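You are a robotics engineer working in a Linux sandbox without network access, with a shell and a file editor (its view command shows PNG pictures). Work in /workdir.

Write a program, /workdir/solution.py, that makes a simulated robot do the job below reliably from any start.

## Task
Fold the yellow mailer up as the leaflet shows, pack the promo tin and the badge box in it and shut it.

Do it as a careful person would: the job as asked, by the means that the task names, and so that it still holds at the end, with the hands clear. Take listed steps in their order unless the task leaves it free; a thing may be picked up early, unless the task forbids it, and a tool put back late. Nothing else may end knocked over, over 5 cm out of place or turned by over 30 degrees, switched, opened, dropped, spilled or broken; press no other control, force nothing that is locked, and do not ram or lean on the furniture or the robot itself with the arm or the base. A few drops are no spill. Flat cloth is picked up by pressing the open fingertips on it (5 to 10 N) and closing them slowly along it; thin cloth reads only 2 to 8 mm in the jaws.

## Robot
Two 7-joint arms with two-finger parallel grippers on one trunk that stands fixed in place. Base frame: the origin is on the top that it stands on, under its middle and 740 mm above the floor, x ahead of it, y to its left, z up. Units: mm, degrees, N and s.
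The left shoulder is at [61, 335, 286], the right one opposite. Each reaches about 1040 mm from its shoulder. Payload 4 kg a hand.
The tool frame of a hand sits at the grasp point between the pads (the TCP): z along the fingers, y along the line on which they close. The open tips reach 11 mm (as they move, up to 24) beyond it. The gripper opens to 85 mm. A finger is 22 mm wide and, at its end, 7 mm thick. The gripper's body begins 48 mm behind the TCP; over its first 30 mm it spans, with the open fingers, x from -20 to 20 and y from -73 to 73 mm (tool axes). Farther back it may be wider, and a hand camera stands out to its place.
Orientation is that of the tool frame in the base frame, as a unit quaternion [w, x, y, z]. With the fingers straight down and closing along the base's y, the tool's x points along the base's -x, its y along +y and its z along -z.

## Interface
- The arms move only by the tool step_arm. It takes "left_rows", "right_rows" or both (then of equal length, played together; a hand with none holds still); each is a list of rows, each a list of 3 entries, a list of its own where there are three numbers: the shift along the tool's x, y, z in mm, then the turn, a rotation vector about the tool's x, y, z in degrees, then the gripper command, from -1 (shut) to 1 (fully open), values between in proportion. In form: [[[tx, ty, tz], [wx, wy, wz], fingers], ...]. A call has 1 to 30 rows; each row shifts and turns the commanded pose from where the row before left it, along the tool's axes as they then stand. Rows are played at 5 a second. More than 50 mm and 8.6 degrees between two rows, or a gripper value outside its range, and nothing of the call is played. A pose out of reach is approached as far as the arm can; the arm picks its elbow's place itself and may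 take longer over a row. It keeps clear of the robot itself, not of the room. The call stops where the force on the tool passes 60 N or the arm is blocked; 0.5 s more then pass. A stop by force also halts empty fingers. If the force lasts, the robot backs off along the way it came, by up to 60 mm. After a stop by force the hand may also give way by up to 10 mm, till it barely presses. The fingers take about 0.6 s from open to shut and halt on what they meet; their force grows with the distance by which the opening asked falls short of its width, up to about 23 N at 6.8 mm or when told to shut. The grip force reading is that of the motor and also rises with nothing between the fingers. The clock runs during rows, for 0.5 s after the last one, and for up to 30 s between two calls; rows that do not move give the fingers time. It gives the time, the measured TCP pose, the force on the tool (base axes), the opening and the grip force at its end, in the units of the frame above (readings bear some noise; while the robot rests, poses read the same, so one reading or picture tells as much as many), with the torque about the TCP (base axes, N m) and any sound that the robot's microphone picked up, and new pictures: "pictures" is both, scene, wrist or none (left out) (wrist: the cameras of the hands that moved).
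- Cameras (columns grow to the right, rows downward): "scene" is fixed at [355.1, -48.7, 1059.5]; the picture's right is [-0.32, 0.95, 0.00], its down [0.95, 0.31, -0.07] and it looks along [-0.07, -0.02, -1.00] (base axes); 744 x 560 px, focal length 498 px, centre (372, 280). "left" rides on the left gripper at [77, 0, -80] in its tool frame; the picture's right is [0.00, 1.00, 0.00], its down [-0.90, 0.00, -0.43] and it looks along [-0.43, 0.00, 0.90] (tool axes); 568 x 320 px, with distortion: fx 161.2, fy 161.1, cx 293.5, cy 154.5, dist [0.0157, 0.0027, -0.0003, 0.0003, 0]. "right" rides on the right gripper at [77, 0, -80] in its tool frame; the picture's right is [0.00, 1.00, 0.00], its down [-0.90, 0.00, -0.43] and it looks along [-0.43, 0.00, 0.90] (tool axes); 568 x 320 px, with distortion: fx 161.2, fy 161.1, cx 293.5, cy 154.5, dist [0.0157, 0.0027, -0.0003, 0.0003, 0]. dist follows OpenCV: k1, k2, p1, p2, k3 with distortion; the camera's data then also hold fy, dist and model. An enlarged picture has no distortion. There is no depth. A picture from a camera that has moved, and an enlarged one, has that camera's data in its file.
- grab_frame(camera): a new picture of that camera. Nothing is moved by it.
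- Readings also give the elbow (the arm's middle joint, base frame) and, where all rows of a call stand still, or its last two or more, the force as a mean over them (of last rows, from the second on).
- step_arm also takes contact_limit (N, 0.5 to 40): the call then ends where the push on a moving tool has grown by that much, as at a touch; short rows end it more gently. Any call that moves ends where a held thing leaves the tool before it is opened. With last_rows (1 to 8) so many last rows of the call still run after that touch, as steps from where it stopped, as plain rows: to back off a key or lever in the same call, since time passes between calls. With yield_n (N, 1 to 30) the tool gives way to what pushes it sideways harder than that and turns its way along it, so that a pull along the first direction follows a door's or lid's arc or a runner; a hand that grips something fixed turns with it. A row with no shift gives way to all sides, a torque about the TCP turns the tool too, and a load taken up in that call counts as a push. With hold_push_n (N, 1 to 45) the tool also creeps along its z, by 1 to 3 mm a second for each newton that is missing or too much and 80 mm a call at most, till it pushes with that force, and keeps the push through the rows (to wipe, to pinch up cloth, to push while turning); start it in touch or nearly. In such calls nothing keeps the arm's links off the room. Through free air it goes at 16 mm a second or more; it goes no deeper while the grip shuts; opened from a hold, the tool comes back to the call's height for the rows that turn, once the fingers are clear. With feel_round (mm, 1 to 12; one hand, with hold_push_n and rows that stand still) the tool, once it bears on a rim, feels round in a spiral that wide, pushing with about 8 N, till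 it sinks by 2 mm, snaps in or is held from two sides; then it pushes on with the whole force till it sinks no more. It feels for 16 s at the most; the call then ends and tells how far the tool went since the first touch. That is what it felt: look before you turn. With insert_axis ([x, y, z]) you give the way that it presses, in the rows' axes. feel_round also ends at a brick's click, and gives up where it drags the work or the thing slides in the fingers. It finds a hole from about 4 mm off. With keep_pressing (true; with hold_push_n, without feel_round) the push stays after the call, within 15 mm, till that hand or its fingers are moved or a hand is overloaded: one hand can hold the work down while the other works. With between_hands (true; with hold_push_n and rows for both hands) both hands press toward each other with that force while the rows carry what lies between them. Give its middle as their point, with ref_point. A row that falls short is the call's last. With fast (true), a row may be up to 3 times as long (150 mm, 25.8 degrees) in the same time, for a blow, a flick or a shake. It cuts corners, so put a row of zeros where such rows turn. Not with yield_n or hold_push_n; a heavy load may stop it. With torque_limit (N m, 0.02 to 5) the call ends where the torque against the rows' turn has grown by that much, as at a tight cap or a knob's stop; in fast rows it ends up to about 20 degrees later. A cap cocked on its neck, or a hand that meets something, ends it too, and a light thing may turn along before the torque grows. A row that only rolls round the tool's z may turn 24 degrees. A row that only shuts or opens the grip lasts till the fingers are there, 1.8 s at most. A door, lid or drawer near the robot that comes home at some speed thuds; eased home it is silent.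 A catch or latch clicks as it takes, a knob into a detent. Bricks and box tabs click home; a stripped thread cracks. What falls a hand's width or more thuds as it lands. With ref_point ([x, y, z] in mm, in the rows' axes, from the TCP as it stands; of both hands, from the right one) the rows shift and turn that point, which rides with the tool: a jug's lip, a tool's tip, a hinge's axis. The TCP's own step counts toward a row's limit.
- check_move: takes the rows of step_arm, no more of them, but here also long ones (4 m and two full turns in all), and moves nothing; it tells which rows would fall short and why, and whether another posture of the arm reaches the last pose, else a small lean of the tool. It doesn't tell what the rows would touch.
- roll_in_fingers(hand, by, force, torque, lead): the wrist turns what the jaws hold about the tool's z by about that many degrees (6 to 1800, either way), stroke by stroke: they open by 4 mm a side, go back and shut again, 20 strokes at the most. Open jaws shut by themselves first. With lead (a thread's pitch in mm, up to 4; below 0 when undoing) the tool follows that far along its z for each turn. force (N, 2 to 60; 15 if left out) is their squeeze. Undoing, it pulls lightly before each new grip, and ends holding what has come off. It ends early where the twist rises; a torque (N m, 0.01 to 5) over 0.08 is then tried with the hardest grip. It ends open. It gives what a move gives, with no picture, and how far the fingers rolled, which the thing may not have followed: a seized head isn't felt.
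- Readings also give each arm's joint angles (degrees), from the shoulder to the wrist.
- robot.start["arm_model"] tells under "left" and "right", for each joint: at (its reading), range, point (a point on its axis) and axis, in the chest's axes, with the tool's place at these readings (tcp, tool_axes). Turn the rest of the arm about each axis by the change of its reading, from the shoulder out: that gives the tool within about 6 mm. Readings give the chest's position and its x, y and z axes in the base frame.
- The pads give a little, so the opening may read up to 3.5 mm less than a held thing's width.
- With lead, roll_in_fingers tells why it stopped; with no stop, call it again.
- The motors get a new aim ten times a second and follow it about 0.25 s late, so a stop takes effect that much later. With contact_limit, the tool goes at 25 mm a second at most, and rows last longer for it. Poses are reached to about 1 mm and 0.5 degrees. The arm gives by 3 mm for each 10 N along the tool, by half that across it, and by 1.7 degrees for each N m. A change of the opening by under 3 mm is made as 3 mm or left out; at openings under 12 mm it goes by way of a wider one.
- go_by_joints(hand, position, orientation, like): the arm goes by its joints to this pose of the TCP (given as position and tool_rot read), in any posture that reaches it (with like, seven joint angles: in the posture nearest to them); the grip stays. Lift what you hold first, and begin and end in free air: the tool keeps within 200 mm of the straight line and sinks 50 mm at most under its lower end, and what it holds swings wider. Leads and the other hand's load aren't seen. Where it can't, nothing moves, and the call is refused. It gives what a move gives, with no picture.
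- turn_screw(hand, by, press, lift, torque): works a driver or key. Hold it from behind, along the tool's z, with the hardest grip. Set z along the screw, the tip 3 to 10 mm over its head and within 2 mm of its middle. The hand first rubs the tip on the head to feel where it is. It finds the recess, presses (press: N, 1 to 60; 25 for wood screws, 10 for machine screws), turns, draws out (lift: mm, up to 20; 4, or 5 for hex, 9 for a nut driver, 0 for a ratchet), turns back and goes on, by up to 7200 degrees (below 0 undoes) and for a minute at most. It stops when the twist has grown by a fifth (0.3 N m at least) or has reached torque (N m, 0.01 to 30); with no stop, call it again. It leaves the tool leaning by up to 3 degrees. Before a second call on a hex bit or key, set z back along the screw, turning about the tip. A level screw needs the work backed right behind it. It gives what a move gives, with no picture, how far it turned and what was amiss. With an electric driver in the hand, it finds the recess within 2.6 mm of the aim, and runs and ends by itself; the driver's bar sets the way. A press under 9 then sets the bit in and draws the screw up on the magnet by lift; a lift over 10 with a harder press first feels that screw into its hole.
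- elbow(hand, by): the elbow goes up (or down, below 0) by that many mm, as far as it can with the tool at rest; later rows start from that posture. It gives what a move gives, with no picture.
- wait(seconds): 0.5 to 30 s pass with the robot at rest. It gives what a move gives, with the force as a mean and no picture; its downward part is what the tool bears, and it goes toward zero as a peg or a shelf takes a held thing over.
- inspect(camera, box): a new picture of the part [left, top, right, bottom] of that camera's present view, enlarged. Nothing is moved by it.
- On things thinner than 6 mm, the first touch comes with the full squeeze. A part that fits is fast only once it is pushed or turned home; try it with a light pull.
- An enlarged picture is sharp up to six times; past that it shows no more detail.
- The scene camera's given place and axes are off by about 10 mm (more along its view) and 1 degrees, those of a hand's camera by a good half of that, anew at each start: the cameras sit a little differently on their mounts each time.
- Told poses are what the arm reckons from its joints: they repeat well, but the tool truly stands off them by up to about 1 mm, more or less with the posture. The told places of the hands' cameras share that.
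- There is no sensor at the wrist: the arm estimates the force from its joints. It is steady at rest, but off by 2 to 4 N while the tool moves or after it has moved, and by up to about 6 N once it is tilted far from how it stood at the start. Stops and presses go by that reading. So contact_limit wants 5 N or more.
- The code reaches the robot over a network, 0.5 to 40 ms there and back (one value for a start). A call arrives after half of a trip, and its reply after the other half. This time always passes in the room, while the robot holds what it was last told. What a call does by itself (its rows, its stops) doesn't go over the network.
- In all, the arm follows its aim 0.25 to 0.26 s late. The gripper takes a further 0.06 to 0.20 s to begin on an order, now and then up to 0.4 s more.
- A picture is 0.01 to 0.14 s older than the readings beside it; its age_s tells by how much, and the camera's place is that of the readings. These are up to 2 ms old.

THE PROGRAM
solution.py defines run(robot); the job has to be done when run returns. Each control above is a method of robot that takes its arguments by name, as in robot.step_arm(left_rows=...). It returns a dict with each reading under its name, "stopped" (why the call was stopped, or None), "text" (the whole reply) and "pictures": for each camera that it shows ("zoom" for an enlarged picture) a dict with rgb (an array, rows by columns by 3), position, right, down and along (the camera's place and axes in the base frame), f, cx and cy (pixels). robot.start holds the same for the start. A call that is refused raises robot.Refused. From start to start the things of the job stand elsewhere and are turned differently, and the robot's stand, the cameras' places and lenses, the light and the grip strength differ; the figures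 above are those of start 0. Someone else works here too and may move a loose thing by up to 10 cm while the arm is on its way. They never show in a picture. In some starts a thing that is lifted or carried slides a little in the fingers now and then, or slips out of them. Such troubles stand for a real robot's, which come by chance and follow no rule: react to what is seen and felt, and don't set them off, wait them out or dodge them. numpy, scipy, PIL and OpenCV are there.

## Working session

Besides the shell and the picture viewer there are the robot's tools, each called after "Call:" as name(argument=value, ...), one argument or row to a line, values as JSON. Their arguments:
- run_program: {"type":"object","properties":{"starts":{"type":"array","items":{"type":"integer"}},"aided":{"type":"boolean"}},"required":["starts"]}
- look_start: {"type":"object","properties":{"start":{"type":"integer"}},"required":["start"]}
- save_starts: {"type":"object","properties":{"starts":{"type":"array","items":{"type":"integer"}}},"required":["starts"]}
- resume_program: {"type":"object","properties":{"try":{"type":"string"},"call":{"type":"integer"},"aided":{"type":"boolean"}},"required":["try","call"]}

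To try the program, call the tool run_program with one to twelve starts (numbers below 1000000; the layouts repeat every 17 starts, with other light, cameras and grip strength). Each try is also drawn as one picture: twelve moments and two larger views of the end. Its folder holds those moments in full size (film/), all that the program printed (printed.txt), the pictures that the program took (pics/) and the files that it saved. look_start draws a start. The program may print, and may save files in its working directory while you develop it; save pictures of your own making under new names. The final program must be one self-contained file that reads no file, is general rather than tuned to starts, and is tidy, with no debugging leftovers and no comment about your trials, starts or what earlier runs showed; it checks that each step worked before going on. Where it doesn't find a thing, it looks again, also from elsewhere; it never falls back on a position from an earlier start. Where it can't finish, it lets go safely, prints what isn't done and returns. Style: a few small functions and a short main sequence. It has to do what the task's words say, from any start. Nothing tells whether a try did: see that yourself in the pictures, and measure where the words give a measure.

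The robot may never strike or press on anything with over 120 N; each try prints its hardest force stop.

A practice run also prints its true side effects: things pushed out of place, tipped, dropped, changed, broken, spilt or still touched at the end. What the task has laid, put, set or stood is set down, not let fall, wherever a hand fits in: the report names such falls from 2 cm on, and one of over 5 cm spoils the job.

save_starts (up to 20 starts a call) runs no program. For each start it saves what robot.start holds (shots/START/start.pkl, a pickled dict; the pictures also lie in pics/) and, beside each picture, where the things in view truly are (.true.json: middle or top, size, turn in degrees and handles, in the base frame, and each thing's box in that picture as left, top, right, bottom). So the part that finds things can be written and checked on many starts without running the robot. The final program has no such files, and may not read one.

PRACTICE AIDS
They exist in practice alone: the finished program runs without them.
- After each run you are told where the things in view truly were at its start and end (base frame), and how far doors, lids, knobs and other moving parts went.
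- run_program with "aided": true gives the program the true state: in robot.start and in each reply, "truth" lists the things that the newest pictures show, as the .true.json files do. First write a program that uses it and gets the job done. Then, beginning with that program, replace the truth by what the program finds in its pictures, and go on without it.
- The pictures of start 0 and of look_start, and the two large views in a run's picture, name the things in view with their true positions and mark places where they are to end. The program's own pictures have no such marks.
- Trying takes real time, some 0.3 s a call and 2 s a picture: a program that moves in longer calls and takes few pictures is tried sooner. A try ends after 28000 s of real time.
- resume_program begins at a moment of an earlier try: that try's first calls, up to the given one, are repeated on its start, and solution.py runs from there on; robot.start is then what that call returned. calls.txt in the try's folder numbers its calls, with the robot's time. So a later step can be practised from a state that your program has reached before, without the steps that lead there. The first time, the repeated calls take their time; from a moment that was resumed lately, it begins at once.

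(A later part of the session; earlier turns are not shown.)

```bash
cd /workdir && cat lib.py && cat exp.py && cat mk.sh last.sh brief.sh
```

```text
import re
import numpy as np
from scipy.spatial.transform import Rotation as Rot
HANDS=('left','right')
TIP=24.0
LOG=open('log.txt','w')
def log(*a):
    print(*a,file=LOG,flush=True)
def unit(v):
    v=np.array(v,float); return v/np.linalg.norm(v)
def rot(axis,deg): return Rot.from_rotvec(unit(axis)*np.radians(deg)).as_matrix()
def rz(d): return rot([0,0,1],d)
def qmat(q): return Rot.from_quat([q[1],q[2],q[3],q[0]]).as_matrix()
def mquat(R):
    q=Rot.from_matrix(R).as_quat(); return [float(q[3]),float(q[0]),float(q[1]),float(q[2])]
DOWN=np.diag([1.,-1.,-1.])
def sind(a): return np.sin(np.radians(a))
def cosd(a): return np.cos(np.radians(a))
# state: tip x,y,z, yaw of camera side, lean x, lean y (wrist leans toward)
def tomat(s): return Rot.from_rotvec([-s[5],s[4],0],degrees=True).as_matrix()@rz(s[3])@DOWN
SHOULDER={'left':np.array([61,335,286.]),'right':np.array([61,-335,286.])}
def upright(lx,ly): return tomat([0,0,0,0,lx,ly])@[0,0,-1]
def reachable(h,st):
    st=st.copy()
    while np.linalg.norm(d:=st[:3]+333.5*upright(*st[4:])-SHOULDER[h])<254: st[4:]+=.5*unit(d[:2])
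    return st
def topose(s):
    R=tomat(s); return np.array(s[:3])-TIP*R[:,2],R
def tostate(p,R,near):
    up=-R[:,2]; a=np.degrees(np.arccos(np.clip(up[2],-1,1))); l=up[:2]/max(np.linalg.norm(up[:2]),1e-9)*a
    Q=Rot.from_rotvec([-l[1],l[0],0],degrees=True).as_matrix().T@R
    yaw=np.degrees(np.arctan2(Q[1,0],Q[0,0])); yaw=(yaw-near+180)%360-180+near
    return np.array([*(p+TIP*R[:,2]),yaw,*l])
class Short(Exception): pass
def tipz(w): return 24.1-57.15*(1-np.sqrt(1-((w/2-6)/57.15)**2))
def pad(w,sg): return np.array([0,sg*w/2,tipz(w)])
def G(w): return -1.0 if w<=0 else min(1.0,w/42.5-1)
MID={'left':-62,'right':62}
class Bot:
    def __init__(s,robot):
        s.r=robot; s.last=dict(robot.start); s.cmd={}; s.grip={}
        for h in HANDS:
            j=s.last[h+'_joint angles']; p,R=s.pose(h); d=p-np.array([61,335 if h=='left' else -335,0])
            s.cmd[h]=tostate(p,R,np.degrees(np.arctan2(d[1],d[0]))-j[6]*(1 if h=='left' else -1)); w=s.last[h+'_width']; s.grip[h]=1.0 if w>80 else -1.0 if w<6 else w/42.5-1
        s.T={}; s.note(robot.start); s.M=np.eye(3); s.c=np.zeros(3); s.a=0
    def pose(s,h): return np.array(s.last[h+'_position'],float),qmat(s.last[h+'_tool_rot'])
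    def state(s,h): return tostate(*s.pose(h),s.cmd[h][3])
    def force(s,h): return np.array(s.last[h+'_wrist_force'],float)
    def sync(s,h): s.cmd[h]=s.state(h)
    def note(s,r):
        s.last.update(r)
        s.seen=set()
        for t in r.get('truth',[]):
            n=t['name'].replace('yellow mailer ',''); s.T[n]=t; s.seen.add(n)
    def angles(s):
        ab=lambda n:''.join(w[0] for w in n.split()) if ' ' in n else n
        o=' '.join(f"{ab(n)}={s.T[n]['now']:.0f}" for n in sorted(s.seen) if 'now' in s.T[n] and abs(s.T[n]['now'])>.5)
        if 'yellow mailer' in s.seen:
            m=s.T['yellow mailer']; d=s.L(m['centre']); o+=f" M[{d[0]:.0f},{d[1]:.0f},{d[2]:.0f}|{(m['yaw']-90-s.a+90)%180-90:.0f}|{m['tilt']}]"
        return o
    def true_frame(s):
        m=s.T['yellow mailer']; a=m['yaw']-90
        s.set_frame(m['centre'][:2],a)
    def set_frame(s,c,a): s.a=a; s.M=rz(a); s.c=np.array([c[0],c[1],0.])
    def W(s,*p): return s.c+s.M@np.array(p,float)
    def L(s,p): return s.M.T@(np.array(p,float)-s.c)
    def at(s,x,y,z,yaw,lx=0,ly=0,g=None,n=1,pt=(0,0,TIP)):
        l=s.M@np.array([lx,ly,0.]); st=np.array([*s.W(x,y,z),yaw+s.a,l[0],l[1]])
        st[:3]+=tomat(st)@(np.array([0,0,TIP])-pt); return (st,g,n)
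    def where(s,h,pt=(0,0,TIP)):
        p,R=s.pose(h); return s.L(p+R@np.array(pt,float))
    def local(s,st):
        l=s.M.T@np.array([st[4],st[5],0]); return np.array([*s.L(st[:3]),st[3]-s.a,l[0],l[1]])
    def here(s,h,dx=0,dy=0,dz=0,g=None,n=1):
        st=s.cmd[h].copy(); st[:3]+=s.M@np.array([dx,dy,dz],float); return (st,g,n)
    def move(s,left=None,right=None,step=30,turn=6,tag='',loose=True,**kw):
        ways={h:w for h,w in (('left',left),('right',right)) if w}
        N=max(len(w) for w in ways.values())
        for h in ways:
            ways[h]=[(w[0]+np.array([0,0,0,360*np.round((MID[h]-w[0][3])/360),0,0]),w[1],w[2]) for w in ways[h]]
        cur={h:(s.cmd[h],s.grip[h]) for h in ways}; poses={h:[] for h in ways}
        for i in range(N):
            n=1
            for h,w in ways.items():
                if i<len(w):
                    d=reachable(h,w[i][0])-reachable(h,cur[h][0])
                    n=max(n,w[i][2],int(np.ceil(np.linalg.norm(d[:3])/step-1e-6)),int(np.ceil(np.linalg.norm(d[3:])/turn)))
            for h,w in ways.items():
                st,g=(w[i][0],cur[h][1] if w[i][1] is None else w[i][1]) if i<len(w) else cur[h]
                poses[h]+=[(reachable(h,cur[h][0]+(st-cur[h][0])*k/n),g) for k in range(1,n+1)]; cur[h]=(st,g)
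        M=len(next(iter(poses.values())))
        a=0; want={h:(s.cmd[h].copy(),s.grip[h]) for h in HANDS}
        while a<M:
            args={}; end=min(M,a+30)
            for h in poses:
                p,R=topose(s.cmd[h]); rows=[]
                for st,g in poses[h][a:end]:
                    p1,R1=topose(st)
                    rows.append([(R.T@(p1-p)).tolist(),Rot.from_matrix(R.T@R1).as_rotvec(degrees=True).tolist(),float(g)]); p,R=p1,R1
                args[h+'_rows']=rows; s.cmd[h]=st.copy(); s.grip[h]=g
            k=dict(kw)
            if end<M: k.pop('pictures',None)
            r=s.r.step_arm(**args,**k); s.note(r)
            short='out of reach' in r['text']
            if r['stopped'] or 'hold_push_n' in kw or short:
                for h in (HANDS if r['stopped'] else ways): s.sync(h)
            extra=[l for l in r['text'].split('\n') if l.strip() and not l.startswith(('stops so far','t:','left_','right_','chest','truth','stopped in')) and 'joints allow' not in l and 'picture' not in l]
            f=lambda v:'['+' '.join(f'{x:.1f}' for x in v)+']'
            if (end>=M and tag is not None) or r['stopped'] or short or extra:
                log(tag,f"t{r['t']:.0f}",*[f"{h[0].upper()}{f(s.L(s.state(h)[:3]))} F{f(s.M.T@s.force(h))}"+(f" w{s.last[h+'_width']}" if s.grip[h]>-1 or s.last[h+'_width']>.5 else '') if h in ways else f"({f(s.M.T@s.force(h))})" for h in HANDS if h in ways or np.linalg.norm(s.force(h))>4],(r['stopped'] or '')[8:170],' | '.join(e for e in extra if e.strip())[:400],s.angles())
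            if short: raise Short(tag)
            if r['stopped'] and 'held thing left' in r['stopped'] and loose:
                end=a+int(re.search(r'row (\d+)',r['stopped'])[1])-1
                for h in HANDS: poses.setdefault(h,[want[h]]*M)
            elif r['stopped']: break
            a=end
        return r
    def press(s,h,n):
        s.move(**{h:[s.here(h,dz=-25)]},step=2,contact_limit=6,tag='touch')
        s.move(**{h:[s.here(h,dz=-n*.28,n=3)]},tag='press')
    def go(s,h,*way,**kw): return s.move(**{h:list(way)},**kw)
    def bear(s,h,d,n,give=.3,most=25,tag='bear'):
        d=unit(d); f0=s.force(h); gone=0
        while gone<most:
            F=s.M.T@(s.force(h)-f0); f=-F@d
            if f>n-max(1,.08*n): return True
            k=max((n-f)*give,.6); gone+=k; side=(F+f*d)*[.3,.3,0]*(f>5)
            s.move(**{h:[s.here(h,*(d*k+side),n=2)]},step=4,tag=None)
        return False
    def show(s,tag):
        f=lambda v:'['+' '.join(f'{x:.1f}' for x in v)+']'
        log(tag,f"t{s.last['t']:.0f}",*[f"{h[0].upper()}{f(s.L(s.state(h)[:3]))} F{f(s.M.T@s.force(h))}" for h in HANDS],s.angles())
def proj(p,P):
    d=np.array(P,float)-p['position']; z=d@np.array(p['along'])
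    return p['cx']+p['f']*(d@np.array(p['right']))/z, p['cy']+p['f']*(d@np.array(p['down']))/z
def zoom(b,P,half=62,cam='scene'):
    u,v=proj(b.r.start['pictures'][cam] if cam=='scene' and 'scene' in b.r.start.get('pictures',{}) else b.r.grab_frame(camera=cam)['pictures'][cam],P)
    w,h=(744,560) if cam=='scene' else (568,320)
    u=min(max(u,half),w-half); hh=half*h/w; v=min(max(v,hh),h-hh)
    r=b.r.inspect(camera=cam,box=[int(u-half),int(v-hh),int(u+half),int(v+hh)]); return r
def home(b,yaws=(0,0)):
    for h,sg,yaw in (('left',1,yaws[0]),('right',-1,yaws[1])):
        st=np.array([420,sg*260,250,yaw,0,0.]); p,R=topose(st)
        r=b.r.go_by_joints(hand=h,position=p.tolist(),orientation=mquat(R),like=[0,20,-20,88,8,75,-20-sg*yaw])
        b.note(r); b.cmd[h]=st; b.sync(h); r['stopped'] and log('home',r['stopped'])
def run(robot):
    b=Bot(robot); s=1; truth_frame(b); h=SIDE[s]
    stand(b,-s); tuck(b,s); wing(b,s); zoom(b,b.W(0,0,100),120)
    stand(b,s,56,87,(8,30)); park(b,-s,-90*-s); wing(b,-s); zoom(b,b.W(0,0,100),120); shut(b,-s); park(b,-s); park(b,s,0); zoom(b,b.W(0,0,60),120); truth_frame(b); b.show('end')
cat lib.py steps.py ${1:-exp.py} > solution.py; python3 -c "import ast;ast.parse(open('solution.py').read())"
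cat $(ls -d runs/* | tail -1)/log.txt | cut -c1-${1:-220}
sh last.sh 400 | sed -E 's/ ([lr][bf]e|[lr]ow|[lr]iw|[lr]wt|[fb]w)=(8[5-9]|9[0-5])\b//g'
```

```bash
cd /workdir && cat steps.py && ls runs | tail -5 && cat sheet.py
```

```text
SIDE={1:'right',-1:'left'}
def truth_frame(b):
    b.note(b.r.grab_frame(camera='scene'))
    b.true_frame()
def rod(b,K,m,lean,yaw=0,w=0,pt=None,radius=11,deep=18,floor=2):
    """pose whose finger bears on the card point K from the side m"""
    u=upright(*lean); c=u@m
    tip=K+m*(radius/np.sqrt(1-min(c,0)**2)+max(0,deep*c))-deep*u
    if tip[2]<floor: tip=tip+u*(floor-tip[2])/u[2]
    return b.at(*tip,yaw,*lean,G(w),1,(0,0,TIP) if pt is None else pt)
def wall(f,a):
    return np.array([f*59,0,1.5]),np.array([f*cosd(a),0,sind(a)]),np.array([-f*sind(a),0,cosd(a)])
YH=np.array([0,1.,0]); ZH=np.array([0,0,1.])
def hold(b,s,X=0,Y=62,n=28,lean=(0,9),top=150):
    h=SIDE[s]; p=lambda z,k=1:b.at(X,Y*s,z,0,lean[0],lean[1]*s,-1,k)
    b.go(h,p(top),p(25),p(8,3),tag='to hold')
    ok=b.bear(h,(0,0,-1),n); b.show(f'held {ok}')
def park(b,s,yaw=None,z=170):
    h=SIDE[s]; b.go(h,rise(b,h,z),b.at(0,230*s,z,90*s if yaw is None else yaw,0,0,-1),tag=None)
def rise(b,h,z): 
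    return b.here(h,dz=z-b.cmd[h][2])
def front_wall(b,sg):
    A,B=HANDS[::sg]; at=b.at
    w=30; pt=pad(w,-sg); Y=-25*sg; yaw=-90*sg
    b.move(**{A:[at(-30,15*sg,150,170*sg,0,5*sg,-1),at(-30,15*sg,8,170*sg,0,5*sg)],B:[at(140,Y,150,yaw,8,0,G(w)),at(128,Y,3,yaw,8,0,G(w),1,pt)]},tag='app')
    b.bear(A,(0,0,-1),42); b.show('held')
    b.bear(B,(0,0,-1),4); b.bear(B,(-1,0,0),18,give=.45); b.show('edge')
    st=b.cmd[B]; c=b.L(topose(st)[0]+tomat(st)@pt)-[59,0,1.5]
    b.go(B,*[at(*(rot([0,-1,0],a)@c+[59,0,1.5]),yaw,8,0,G(w),1,pt) for a in range(4,49,4)],step=5,tag='lift')
    b.go(B,b.here(B,dx=30,dz=10),at(132,Y,4,yaw,30,0,G(w),1,pt),tag='under')
    def P(a):
        o,r,n=wall(1,a); return rod(b,o+62*r+Y*YH,-n,(30,0),yaw,w,pt,1.5,15,5)
    b.go(B,P(5),*[P(a) for a in range(10,121,5)],P(120),step=8,tag='fold')
    b.go(B,*[P(a) for a in range(115,49,-10)],step=12,tag='back')
    b.go(B,at(76,Y,33,yaw,28,0,G(40)),tag='deeper')
    b.go(A,rise(b,A,200),(np.array([330,330*sg,250,-150*sg,0,0.]),-1,1),tag='off')
OUT=np.array([(x,s*y) for s in (1,-1) for x,y in ((90,143),(54,226),(-54,226),(-210,135),(-297,77))])
def turn_round(b,sg,xf):
    B=HANDS[::sg][1]; at=b.at; Y=35*sg; yaw=-90*sg
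    b.go(B,at(76,Y,33,yaw,28,0,G(40)),tag='over')
    b.go(B,b.here(B,g=-1,n=5),tag='grip')
    b.go(B,*[at(59+36*cosd(a),Y,1.5+36*sind(a),yaw,90-a,0) for a in (70,80,90)],step=5,tag='erect')
    ext=lambda t:(abs(sind(t['yaw']))*t['size'][0]+abs(cosd(t['yaw']))*t['size'][1])/2
    tin,box=b.T['promo tin'],b.T['badge box']
    hi,lo=tin['centre'][1]-ext(tin),box['centre'][1]+ext(box)
    a0,c0=b.a,b.c.copy(); way=[]
    for k in np.linspace(0,1,31)[1:]:
        a=a0+(180*sg-a0)*k; ys=(OUT@rz(a)[1,:2]); y1,y2=lo-ys.min(),hi-ys.max()
        y=(y1+y2)/2 if y2-y1<50 else np.clip(c0[1]*(1-k),y1+25,y2-25)
        b.set_frame((c0[0]+(xf-c0[0])*min(1,5*k),y),a); way.append(at(59,Y,37.5,yaw))
    b.go(B,*way,step=12,turn=5,tag='drag')
    b.go(B,*[at(59+2.2*k,Y,37.5,yaw,0,0,G(2.4*k+2)) for k in range(1,11)],tag='release')
    b.go(B,b.here(B,g=G(40),n=2),rise(b,B,130),tag='up')
def back_wall(b,s):
    B,A=SIDE[s],SIDE[-s]; at=b.at
    b.go(B,at(-100,220*s,200,0,0,0,-1),at(-254,120*s,60,0,0,60*s),at(-254,110*s,-10,0,0,65*s),tag='to wing')
    hold(b,-s,33,70,30,(15,0))
    def P(a):
        o,r,n=wall(-1,a); k=np.clip(a/116,0,1)
        return rod(b,o+195*r+77*s*YH,-n,(-35*k,(65-25*k)*s),deep=28,floor=-99)
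    b.go(B,P(-2),step=10,tag='under')
    b.go(B,*[P(a) for a in range(4,113,4)],P(112),step=15,tag=f'arc')
    b.go(B,*[P(a) for a in range(105,34,-10)],step=20,tag='back')
    b.go(B,b.here(B,dy=100*s),at(0,230*s,150,0),tag='away')
EAR=((122,128,5,20),(100,128,14,20),(75,128,21,18),(55,122,26,14),(48,108,28,10),(45,90,33,8),(47,72,35,5),(53,57,31,5),(59,51,26,5))
def ear(b,f,s,each=False):
    h=SIDE[s]; P=lambda x,y,z,out:b.at(f*x,s*y,z,0,10 if f<0 else 0,s*out,-1)
    b.go(h,P(122,175,80,20),P(122,170,8,20),P(*EAR[0]),tag='to ear')
    if each:
        for p in EAR[1:]: b.go(h,P(*p),step=8,tag=f'ear {p}')
    else: b.go(h,*[P(*p) for p in EAR[1:]],step=8,tag=f'ear {f} {s}')
    b.go(h,P(*EAR[-3]),P(45,100,50,8),P(45,125,100,10),step=15,tag='off')

def side_wall(b,s,N=8):
    h=SIDE[s]; at=b.at; w=30; pt=pad(w,-s); o=np.array([0,160*s,1.5])
    b.go(h,at(0,240*s,120,0,0,8*s,G(w),1,pt),at(0,231*s,15,0,0,8*s,G(w),1,pt),at(0,231*s,3,0,0,8*s,G(w),3,pt),tag='to side')
    b.bear(h,(0,0,-1),4); b.bear(h,(0,-s,0),N,give=.45); b.show('edge')
    st=b.cmd[h]; c=b.L(topose(st)[0]+tomat(st)@pt)-o
    b.go(h,*[at(*(rot([s,0,0],a)@c+o),0,0,(8+max(0,a-30)*.5)*s,G(w),1,pt) for a in range(4,61,4)],step=5,tag='curl')
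    b.go(h,b.here(h,dy=25*s,dz=15),at(0,255*s,50,0,0,30*s,-1),at(0,250*s,9,0,0,40*s),tag='under')
    o=np.array([0,93*s,1.5])
    def P(a): return at(*(o+np.interp(a,[3,30,118],[117,108,100])*(s*YH*cosd(a)+ZH*sind(a))),0,0,s*np.interp(a,[15,118],[40,10]))
    b.go(h,P(3),*[P(a) for a in range(6,31,4)],step=8,tag='raise')
    b.go(h,*[P(a) for a in range(34,119,6)],step=12,tag='side up')
    b.go(h,*[P(a) for a in range(106,45,-10)],step=20,tag='back')
    b.go(h,b.here(h,dy=45*s,dz=10),at(0,230*s,180,0),tag='off')
def grip_front(b,s):
    h=SIDE[s]; P=lambda x,z,w,n=1:b.at(x,50*s,z,90*s,0,12*s,G(w),n,(0,0,tipz(w)))
    b.go(h,rise(b,h,170),P(80,170,64),P(80,60,64),P(80,33,64),tag='over front')
    b.go(h,*[P(59+21*k,33,64*k+8*(1-k)) for k in np.linspace(1,0,9)],P(59,31,0,4),step=6,tag='grip front')
def brace(b,s,a0=39):
    h=SIDE[-s]; w=18; pt=pad(w,s); lean=5
    def P(a,press=0,y=93):
        o,r,n=wall(-1,a); return b.at(*(o+52.6*r+44*n-s*y*YH-press*ZH),-90*s,lean,-10*s,G(w),1,pt)
    b.go(h,rise(b,h,130),P(a0,-55),P(a0,-20),P(a0,-6),tag='over ear')
    z=b.cmd[h][2]; b.bear(h,(0,0,-1),12); d=z-b.cmd[h][2]-6; b.show(f'on ear {d:.1f}')
    for A in (range(42,70,3),range(70,89,3)): b.go(h,*[P(a,np.interp(a,[a0,60,90],[d,4,1.5]),93-3*(a-a0)/50) for a in A],step=4,tag='erect')
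    b.go(h,b.at(-2.5,-90*s,48,-90*s,lean,-10*s,G(w),4,(0,0,tipz(w))),step=3,tag='seat')
    b.bear(h,(0,0,-1),12); b.show('braced')
    B=SIDE[s]; b.go(B,b.here(B,g=G(24),n=4),rise(b,B,170),tag='let go')
BREAK=((165,58,28),(137,77,20),(112,85,12),(89,82,5),(80,79,0),(74,73,0),(71,66,0),(70,57,0))
def crease(b,s,each=False):
    h=SIDE[s]; P=lambda y,z,out:b.at(8,y*s,z,0,3,out*s,-1)
    b.go(h,rise(b,h,170),P(215,170,28),P(200,58,28),P(*BREAK[0]),tag='to side')
    if each:
        for p in BREAK[1:]: b.go(h,P(*p),step=6,tag=f'break {p}')
    else: b.go(h,*[P(*p) for p in BREAK[1:]],step=6,tag='break')
    b.go(h,P(72,75,0),P(90,90,5),P(130,95,15),P(180,90,20),step=12,tag='back')
ROLL=((178,82,70,20),(150,88,70,20),(120,98,70,14),(90,100,70,8),(62,93,70,3),(46,80,70,0),(39,64,70,0),(39,50,62,0),(42,38,54,0),(47,26,48,0),(57,16,38,0),(65,12,30,0),(74,12,21,0),(80,13,15,0),(86,14,9,0))
def roll(b,s,each=False):
    h=SIDE[s]; P=lambda y,z,w,out,n=1:b.at(8,y*s,z,0,3,out*s,G(w),n,pad(w,s))
    b.go(h,P(*ROLL[0],4),tag='to side')
    if each:
        for p in ROLL[1:]: b.go(h,P(*p,2),step=6,tag=f'roll {p}')
    else: b.go(h,*[P(*p,2) for p in ROLL[1:]],step=6,tag='roll')
    b.go(h,b.at(8,89.7*s,13,0,3,0,-1,6),tag='pinch'); b.go(h,b.here(h,dz=-17),step=2,tag='slide')
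def seat(b,s,n=35):
    h=SIDE[s]; P=lambda z,g,k=1:b.at(6,89*s,z,0,3,0,g,k)
    b.go(h,b.here(h,g=G(30),n=4),P(85,G(30)),P(85,-1,4),P(72,-1,2),tag='over top')
    for k in (10,10,n-20): b.bear(h,(0,0,-1),k); b.show('seated')
def stand(b,s,X=25,Y=89.5,lean=(5,10),n=25):
    h=SIDE[s]; P=lambda z,k=1:b.at(X,Y*s,z,0,lean[0],lean[1]*s,-1,k)
    b.go(h,b.at(40,200*s,170,0,0,0,-1),P(130),P(85),P(73,2),tag='to stand'); b.bear(h,(0,0,-1),n); b.show('stand')
def tuck(b,s,top=115):
    h=SIDE[s]
    def P(t,y=50,g=None,n=1): return b.at(-59+42*sind(t),y*s,179.5+42*cosd(t),(t-90)*s,0,90*s,g,n)
    b.go(h,b.at(0,240*s,220,-90*s,0,0,G(30)),P(0,170),P(0,110),P(0),tag='to tuck')
    b.go(h,P(0,g=-1,n=5),tag='grip')
    for T in (range(5,31,5),range(35,top+1,5),range(top-5,59,-5)): b.go(h,*[P(t) for t in T],tag='tuck')
    b.go(h,P(60,g=G(24),n=4),P(60,160),tag='off')
def wing(b,s,each=True):
    h=SIDE[s]; P=lambda x,y,w=0,n=1:b.at(x,y*s,122,-90*s,0,80*s,G(w),n,pad(w,-s) if w else (0,0,TIP))
    way=[(-62,118),(-45,116),(-28,108),(-18,95),(-14,78),(-18,62),(-27,52)]
    b.go(h,P(-75,175),P(-75,120),tag='to wing')
    for p in way: b.go(h,P(*p),step=8,tag=f'wing {p}')
    b.go(h,P(-15,75),P(-15,120),tag='back')
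    way=[(-17,115,50),(-17,85,48),(-20,65,42),(-30,50,32),(-42,44,20),(-50,42,12),(-56,42,6)]
    for p in way: b.go(h,P(*p,2),step=8,tag=f'wing {p}')
    b.go(h,b.at(-57.5,42*s,122,-90*s,0,80*s,-1,5),tag='pinch')
    b.go(h,*[P(*p,2) for p in way[-3::-1]],P(-17,170,50),step=15,tag='off')
def shut(b,s):
    h=SIDE[s]; P=lambda x,z,w,n=1:b.at(x,25*s,z,90*s,0,0,G(w),n,pad(w,-s))
    def Lid(a,u): return P(-59+u*sind(a)-1.5*cosd(a),64.5+u*cosd(a)+1.5*sind(a),85)
    b.go(h,b.at(0,220*s,260,90*s,0,0,1),P(-72,260,85),P(-72,163,85),tag='over lid')
    for A in (range(0,21,5),range(25,36,5),range(40,56,5)): b.go(h,*[Lid(a,np.interp(a,[0,55],[98,90])) for a in A],step=10,tag='lid')
    for x,z,w in ((5,111,60),(-7,103,57),(-15,97,56),(-11,93,54),(-7,88,55),(-2,82,60),(10,80,70),(20,72,70),(22,66,70),(22,64,70),(22,62,70)): b.go(h,P(x,z,w,2),step=5,tag=f'shut {x} {z} {w}')
029_start3
030_start3
031_start3
032_start3
033_start3
import sys,glob
from PIL import Image,ImageDraw
# usage: sheet.py run-glob pattern [cols] [width] [slice]
run=sorted(glob.glob('runs/'+sys.argv[1]))[-1]
fs=sorted(f for p in sys.argv[2].split(',') for f in glob.glob(run+'/'+p))
cols=int(sys.argv[3]) if len(sys.argv)>3 else 3; w=int(sys.argv[4]) if len(sys.argv)>4 else 560
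if len(sys.argv)>5: fs=eval('fs['+sys.argv[5]+']')
ims=[Image.open(f).convert('RGB') for f in fs]; ims=[i.resize((w,int(w*i.size[1]/i.size[0])),Image.LANCZOS) for i in ims]
h=max(i.size[1] for i in ims)
S=Image.new('RGB',(w*min(cols,len(ims)),h*((len(ims)+cols-1)//cols)))
for k,i in enumerate(ims):
    ImageDraw.Draw(i).text((3,3),fs[k].split('/')[-1],fill=(0,255,0)); S.paste(i,(k%cols*w,k//cols*h))
S.save('pics/s.png'); print(run,len(ims),S.size)
```

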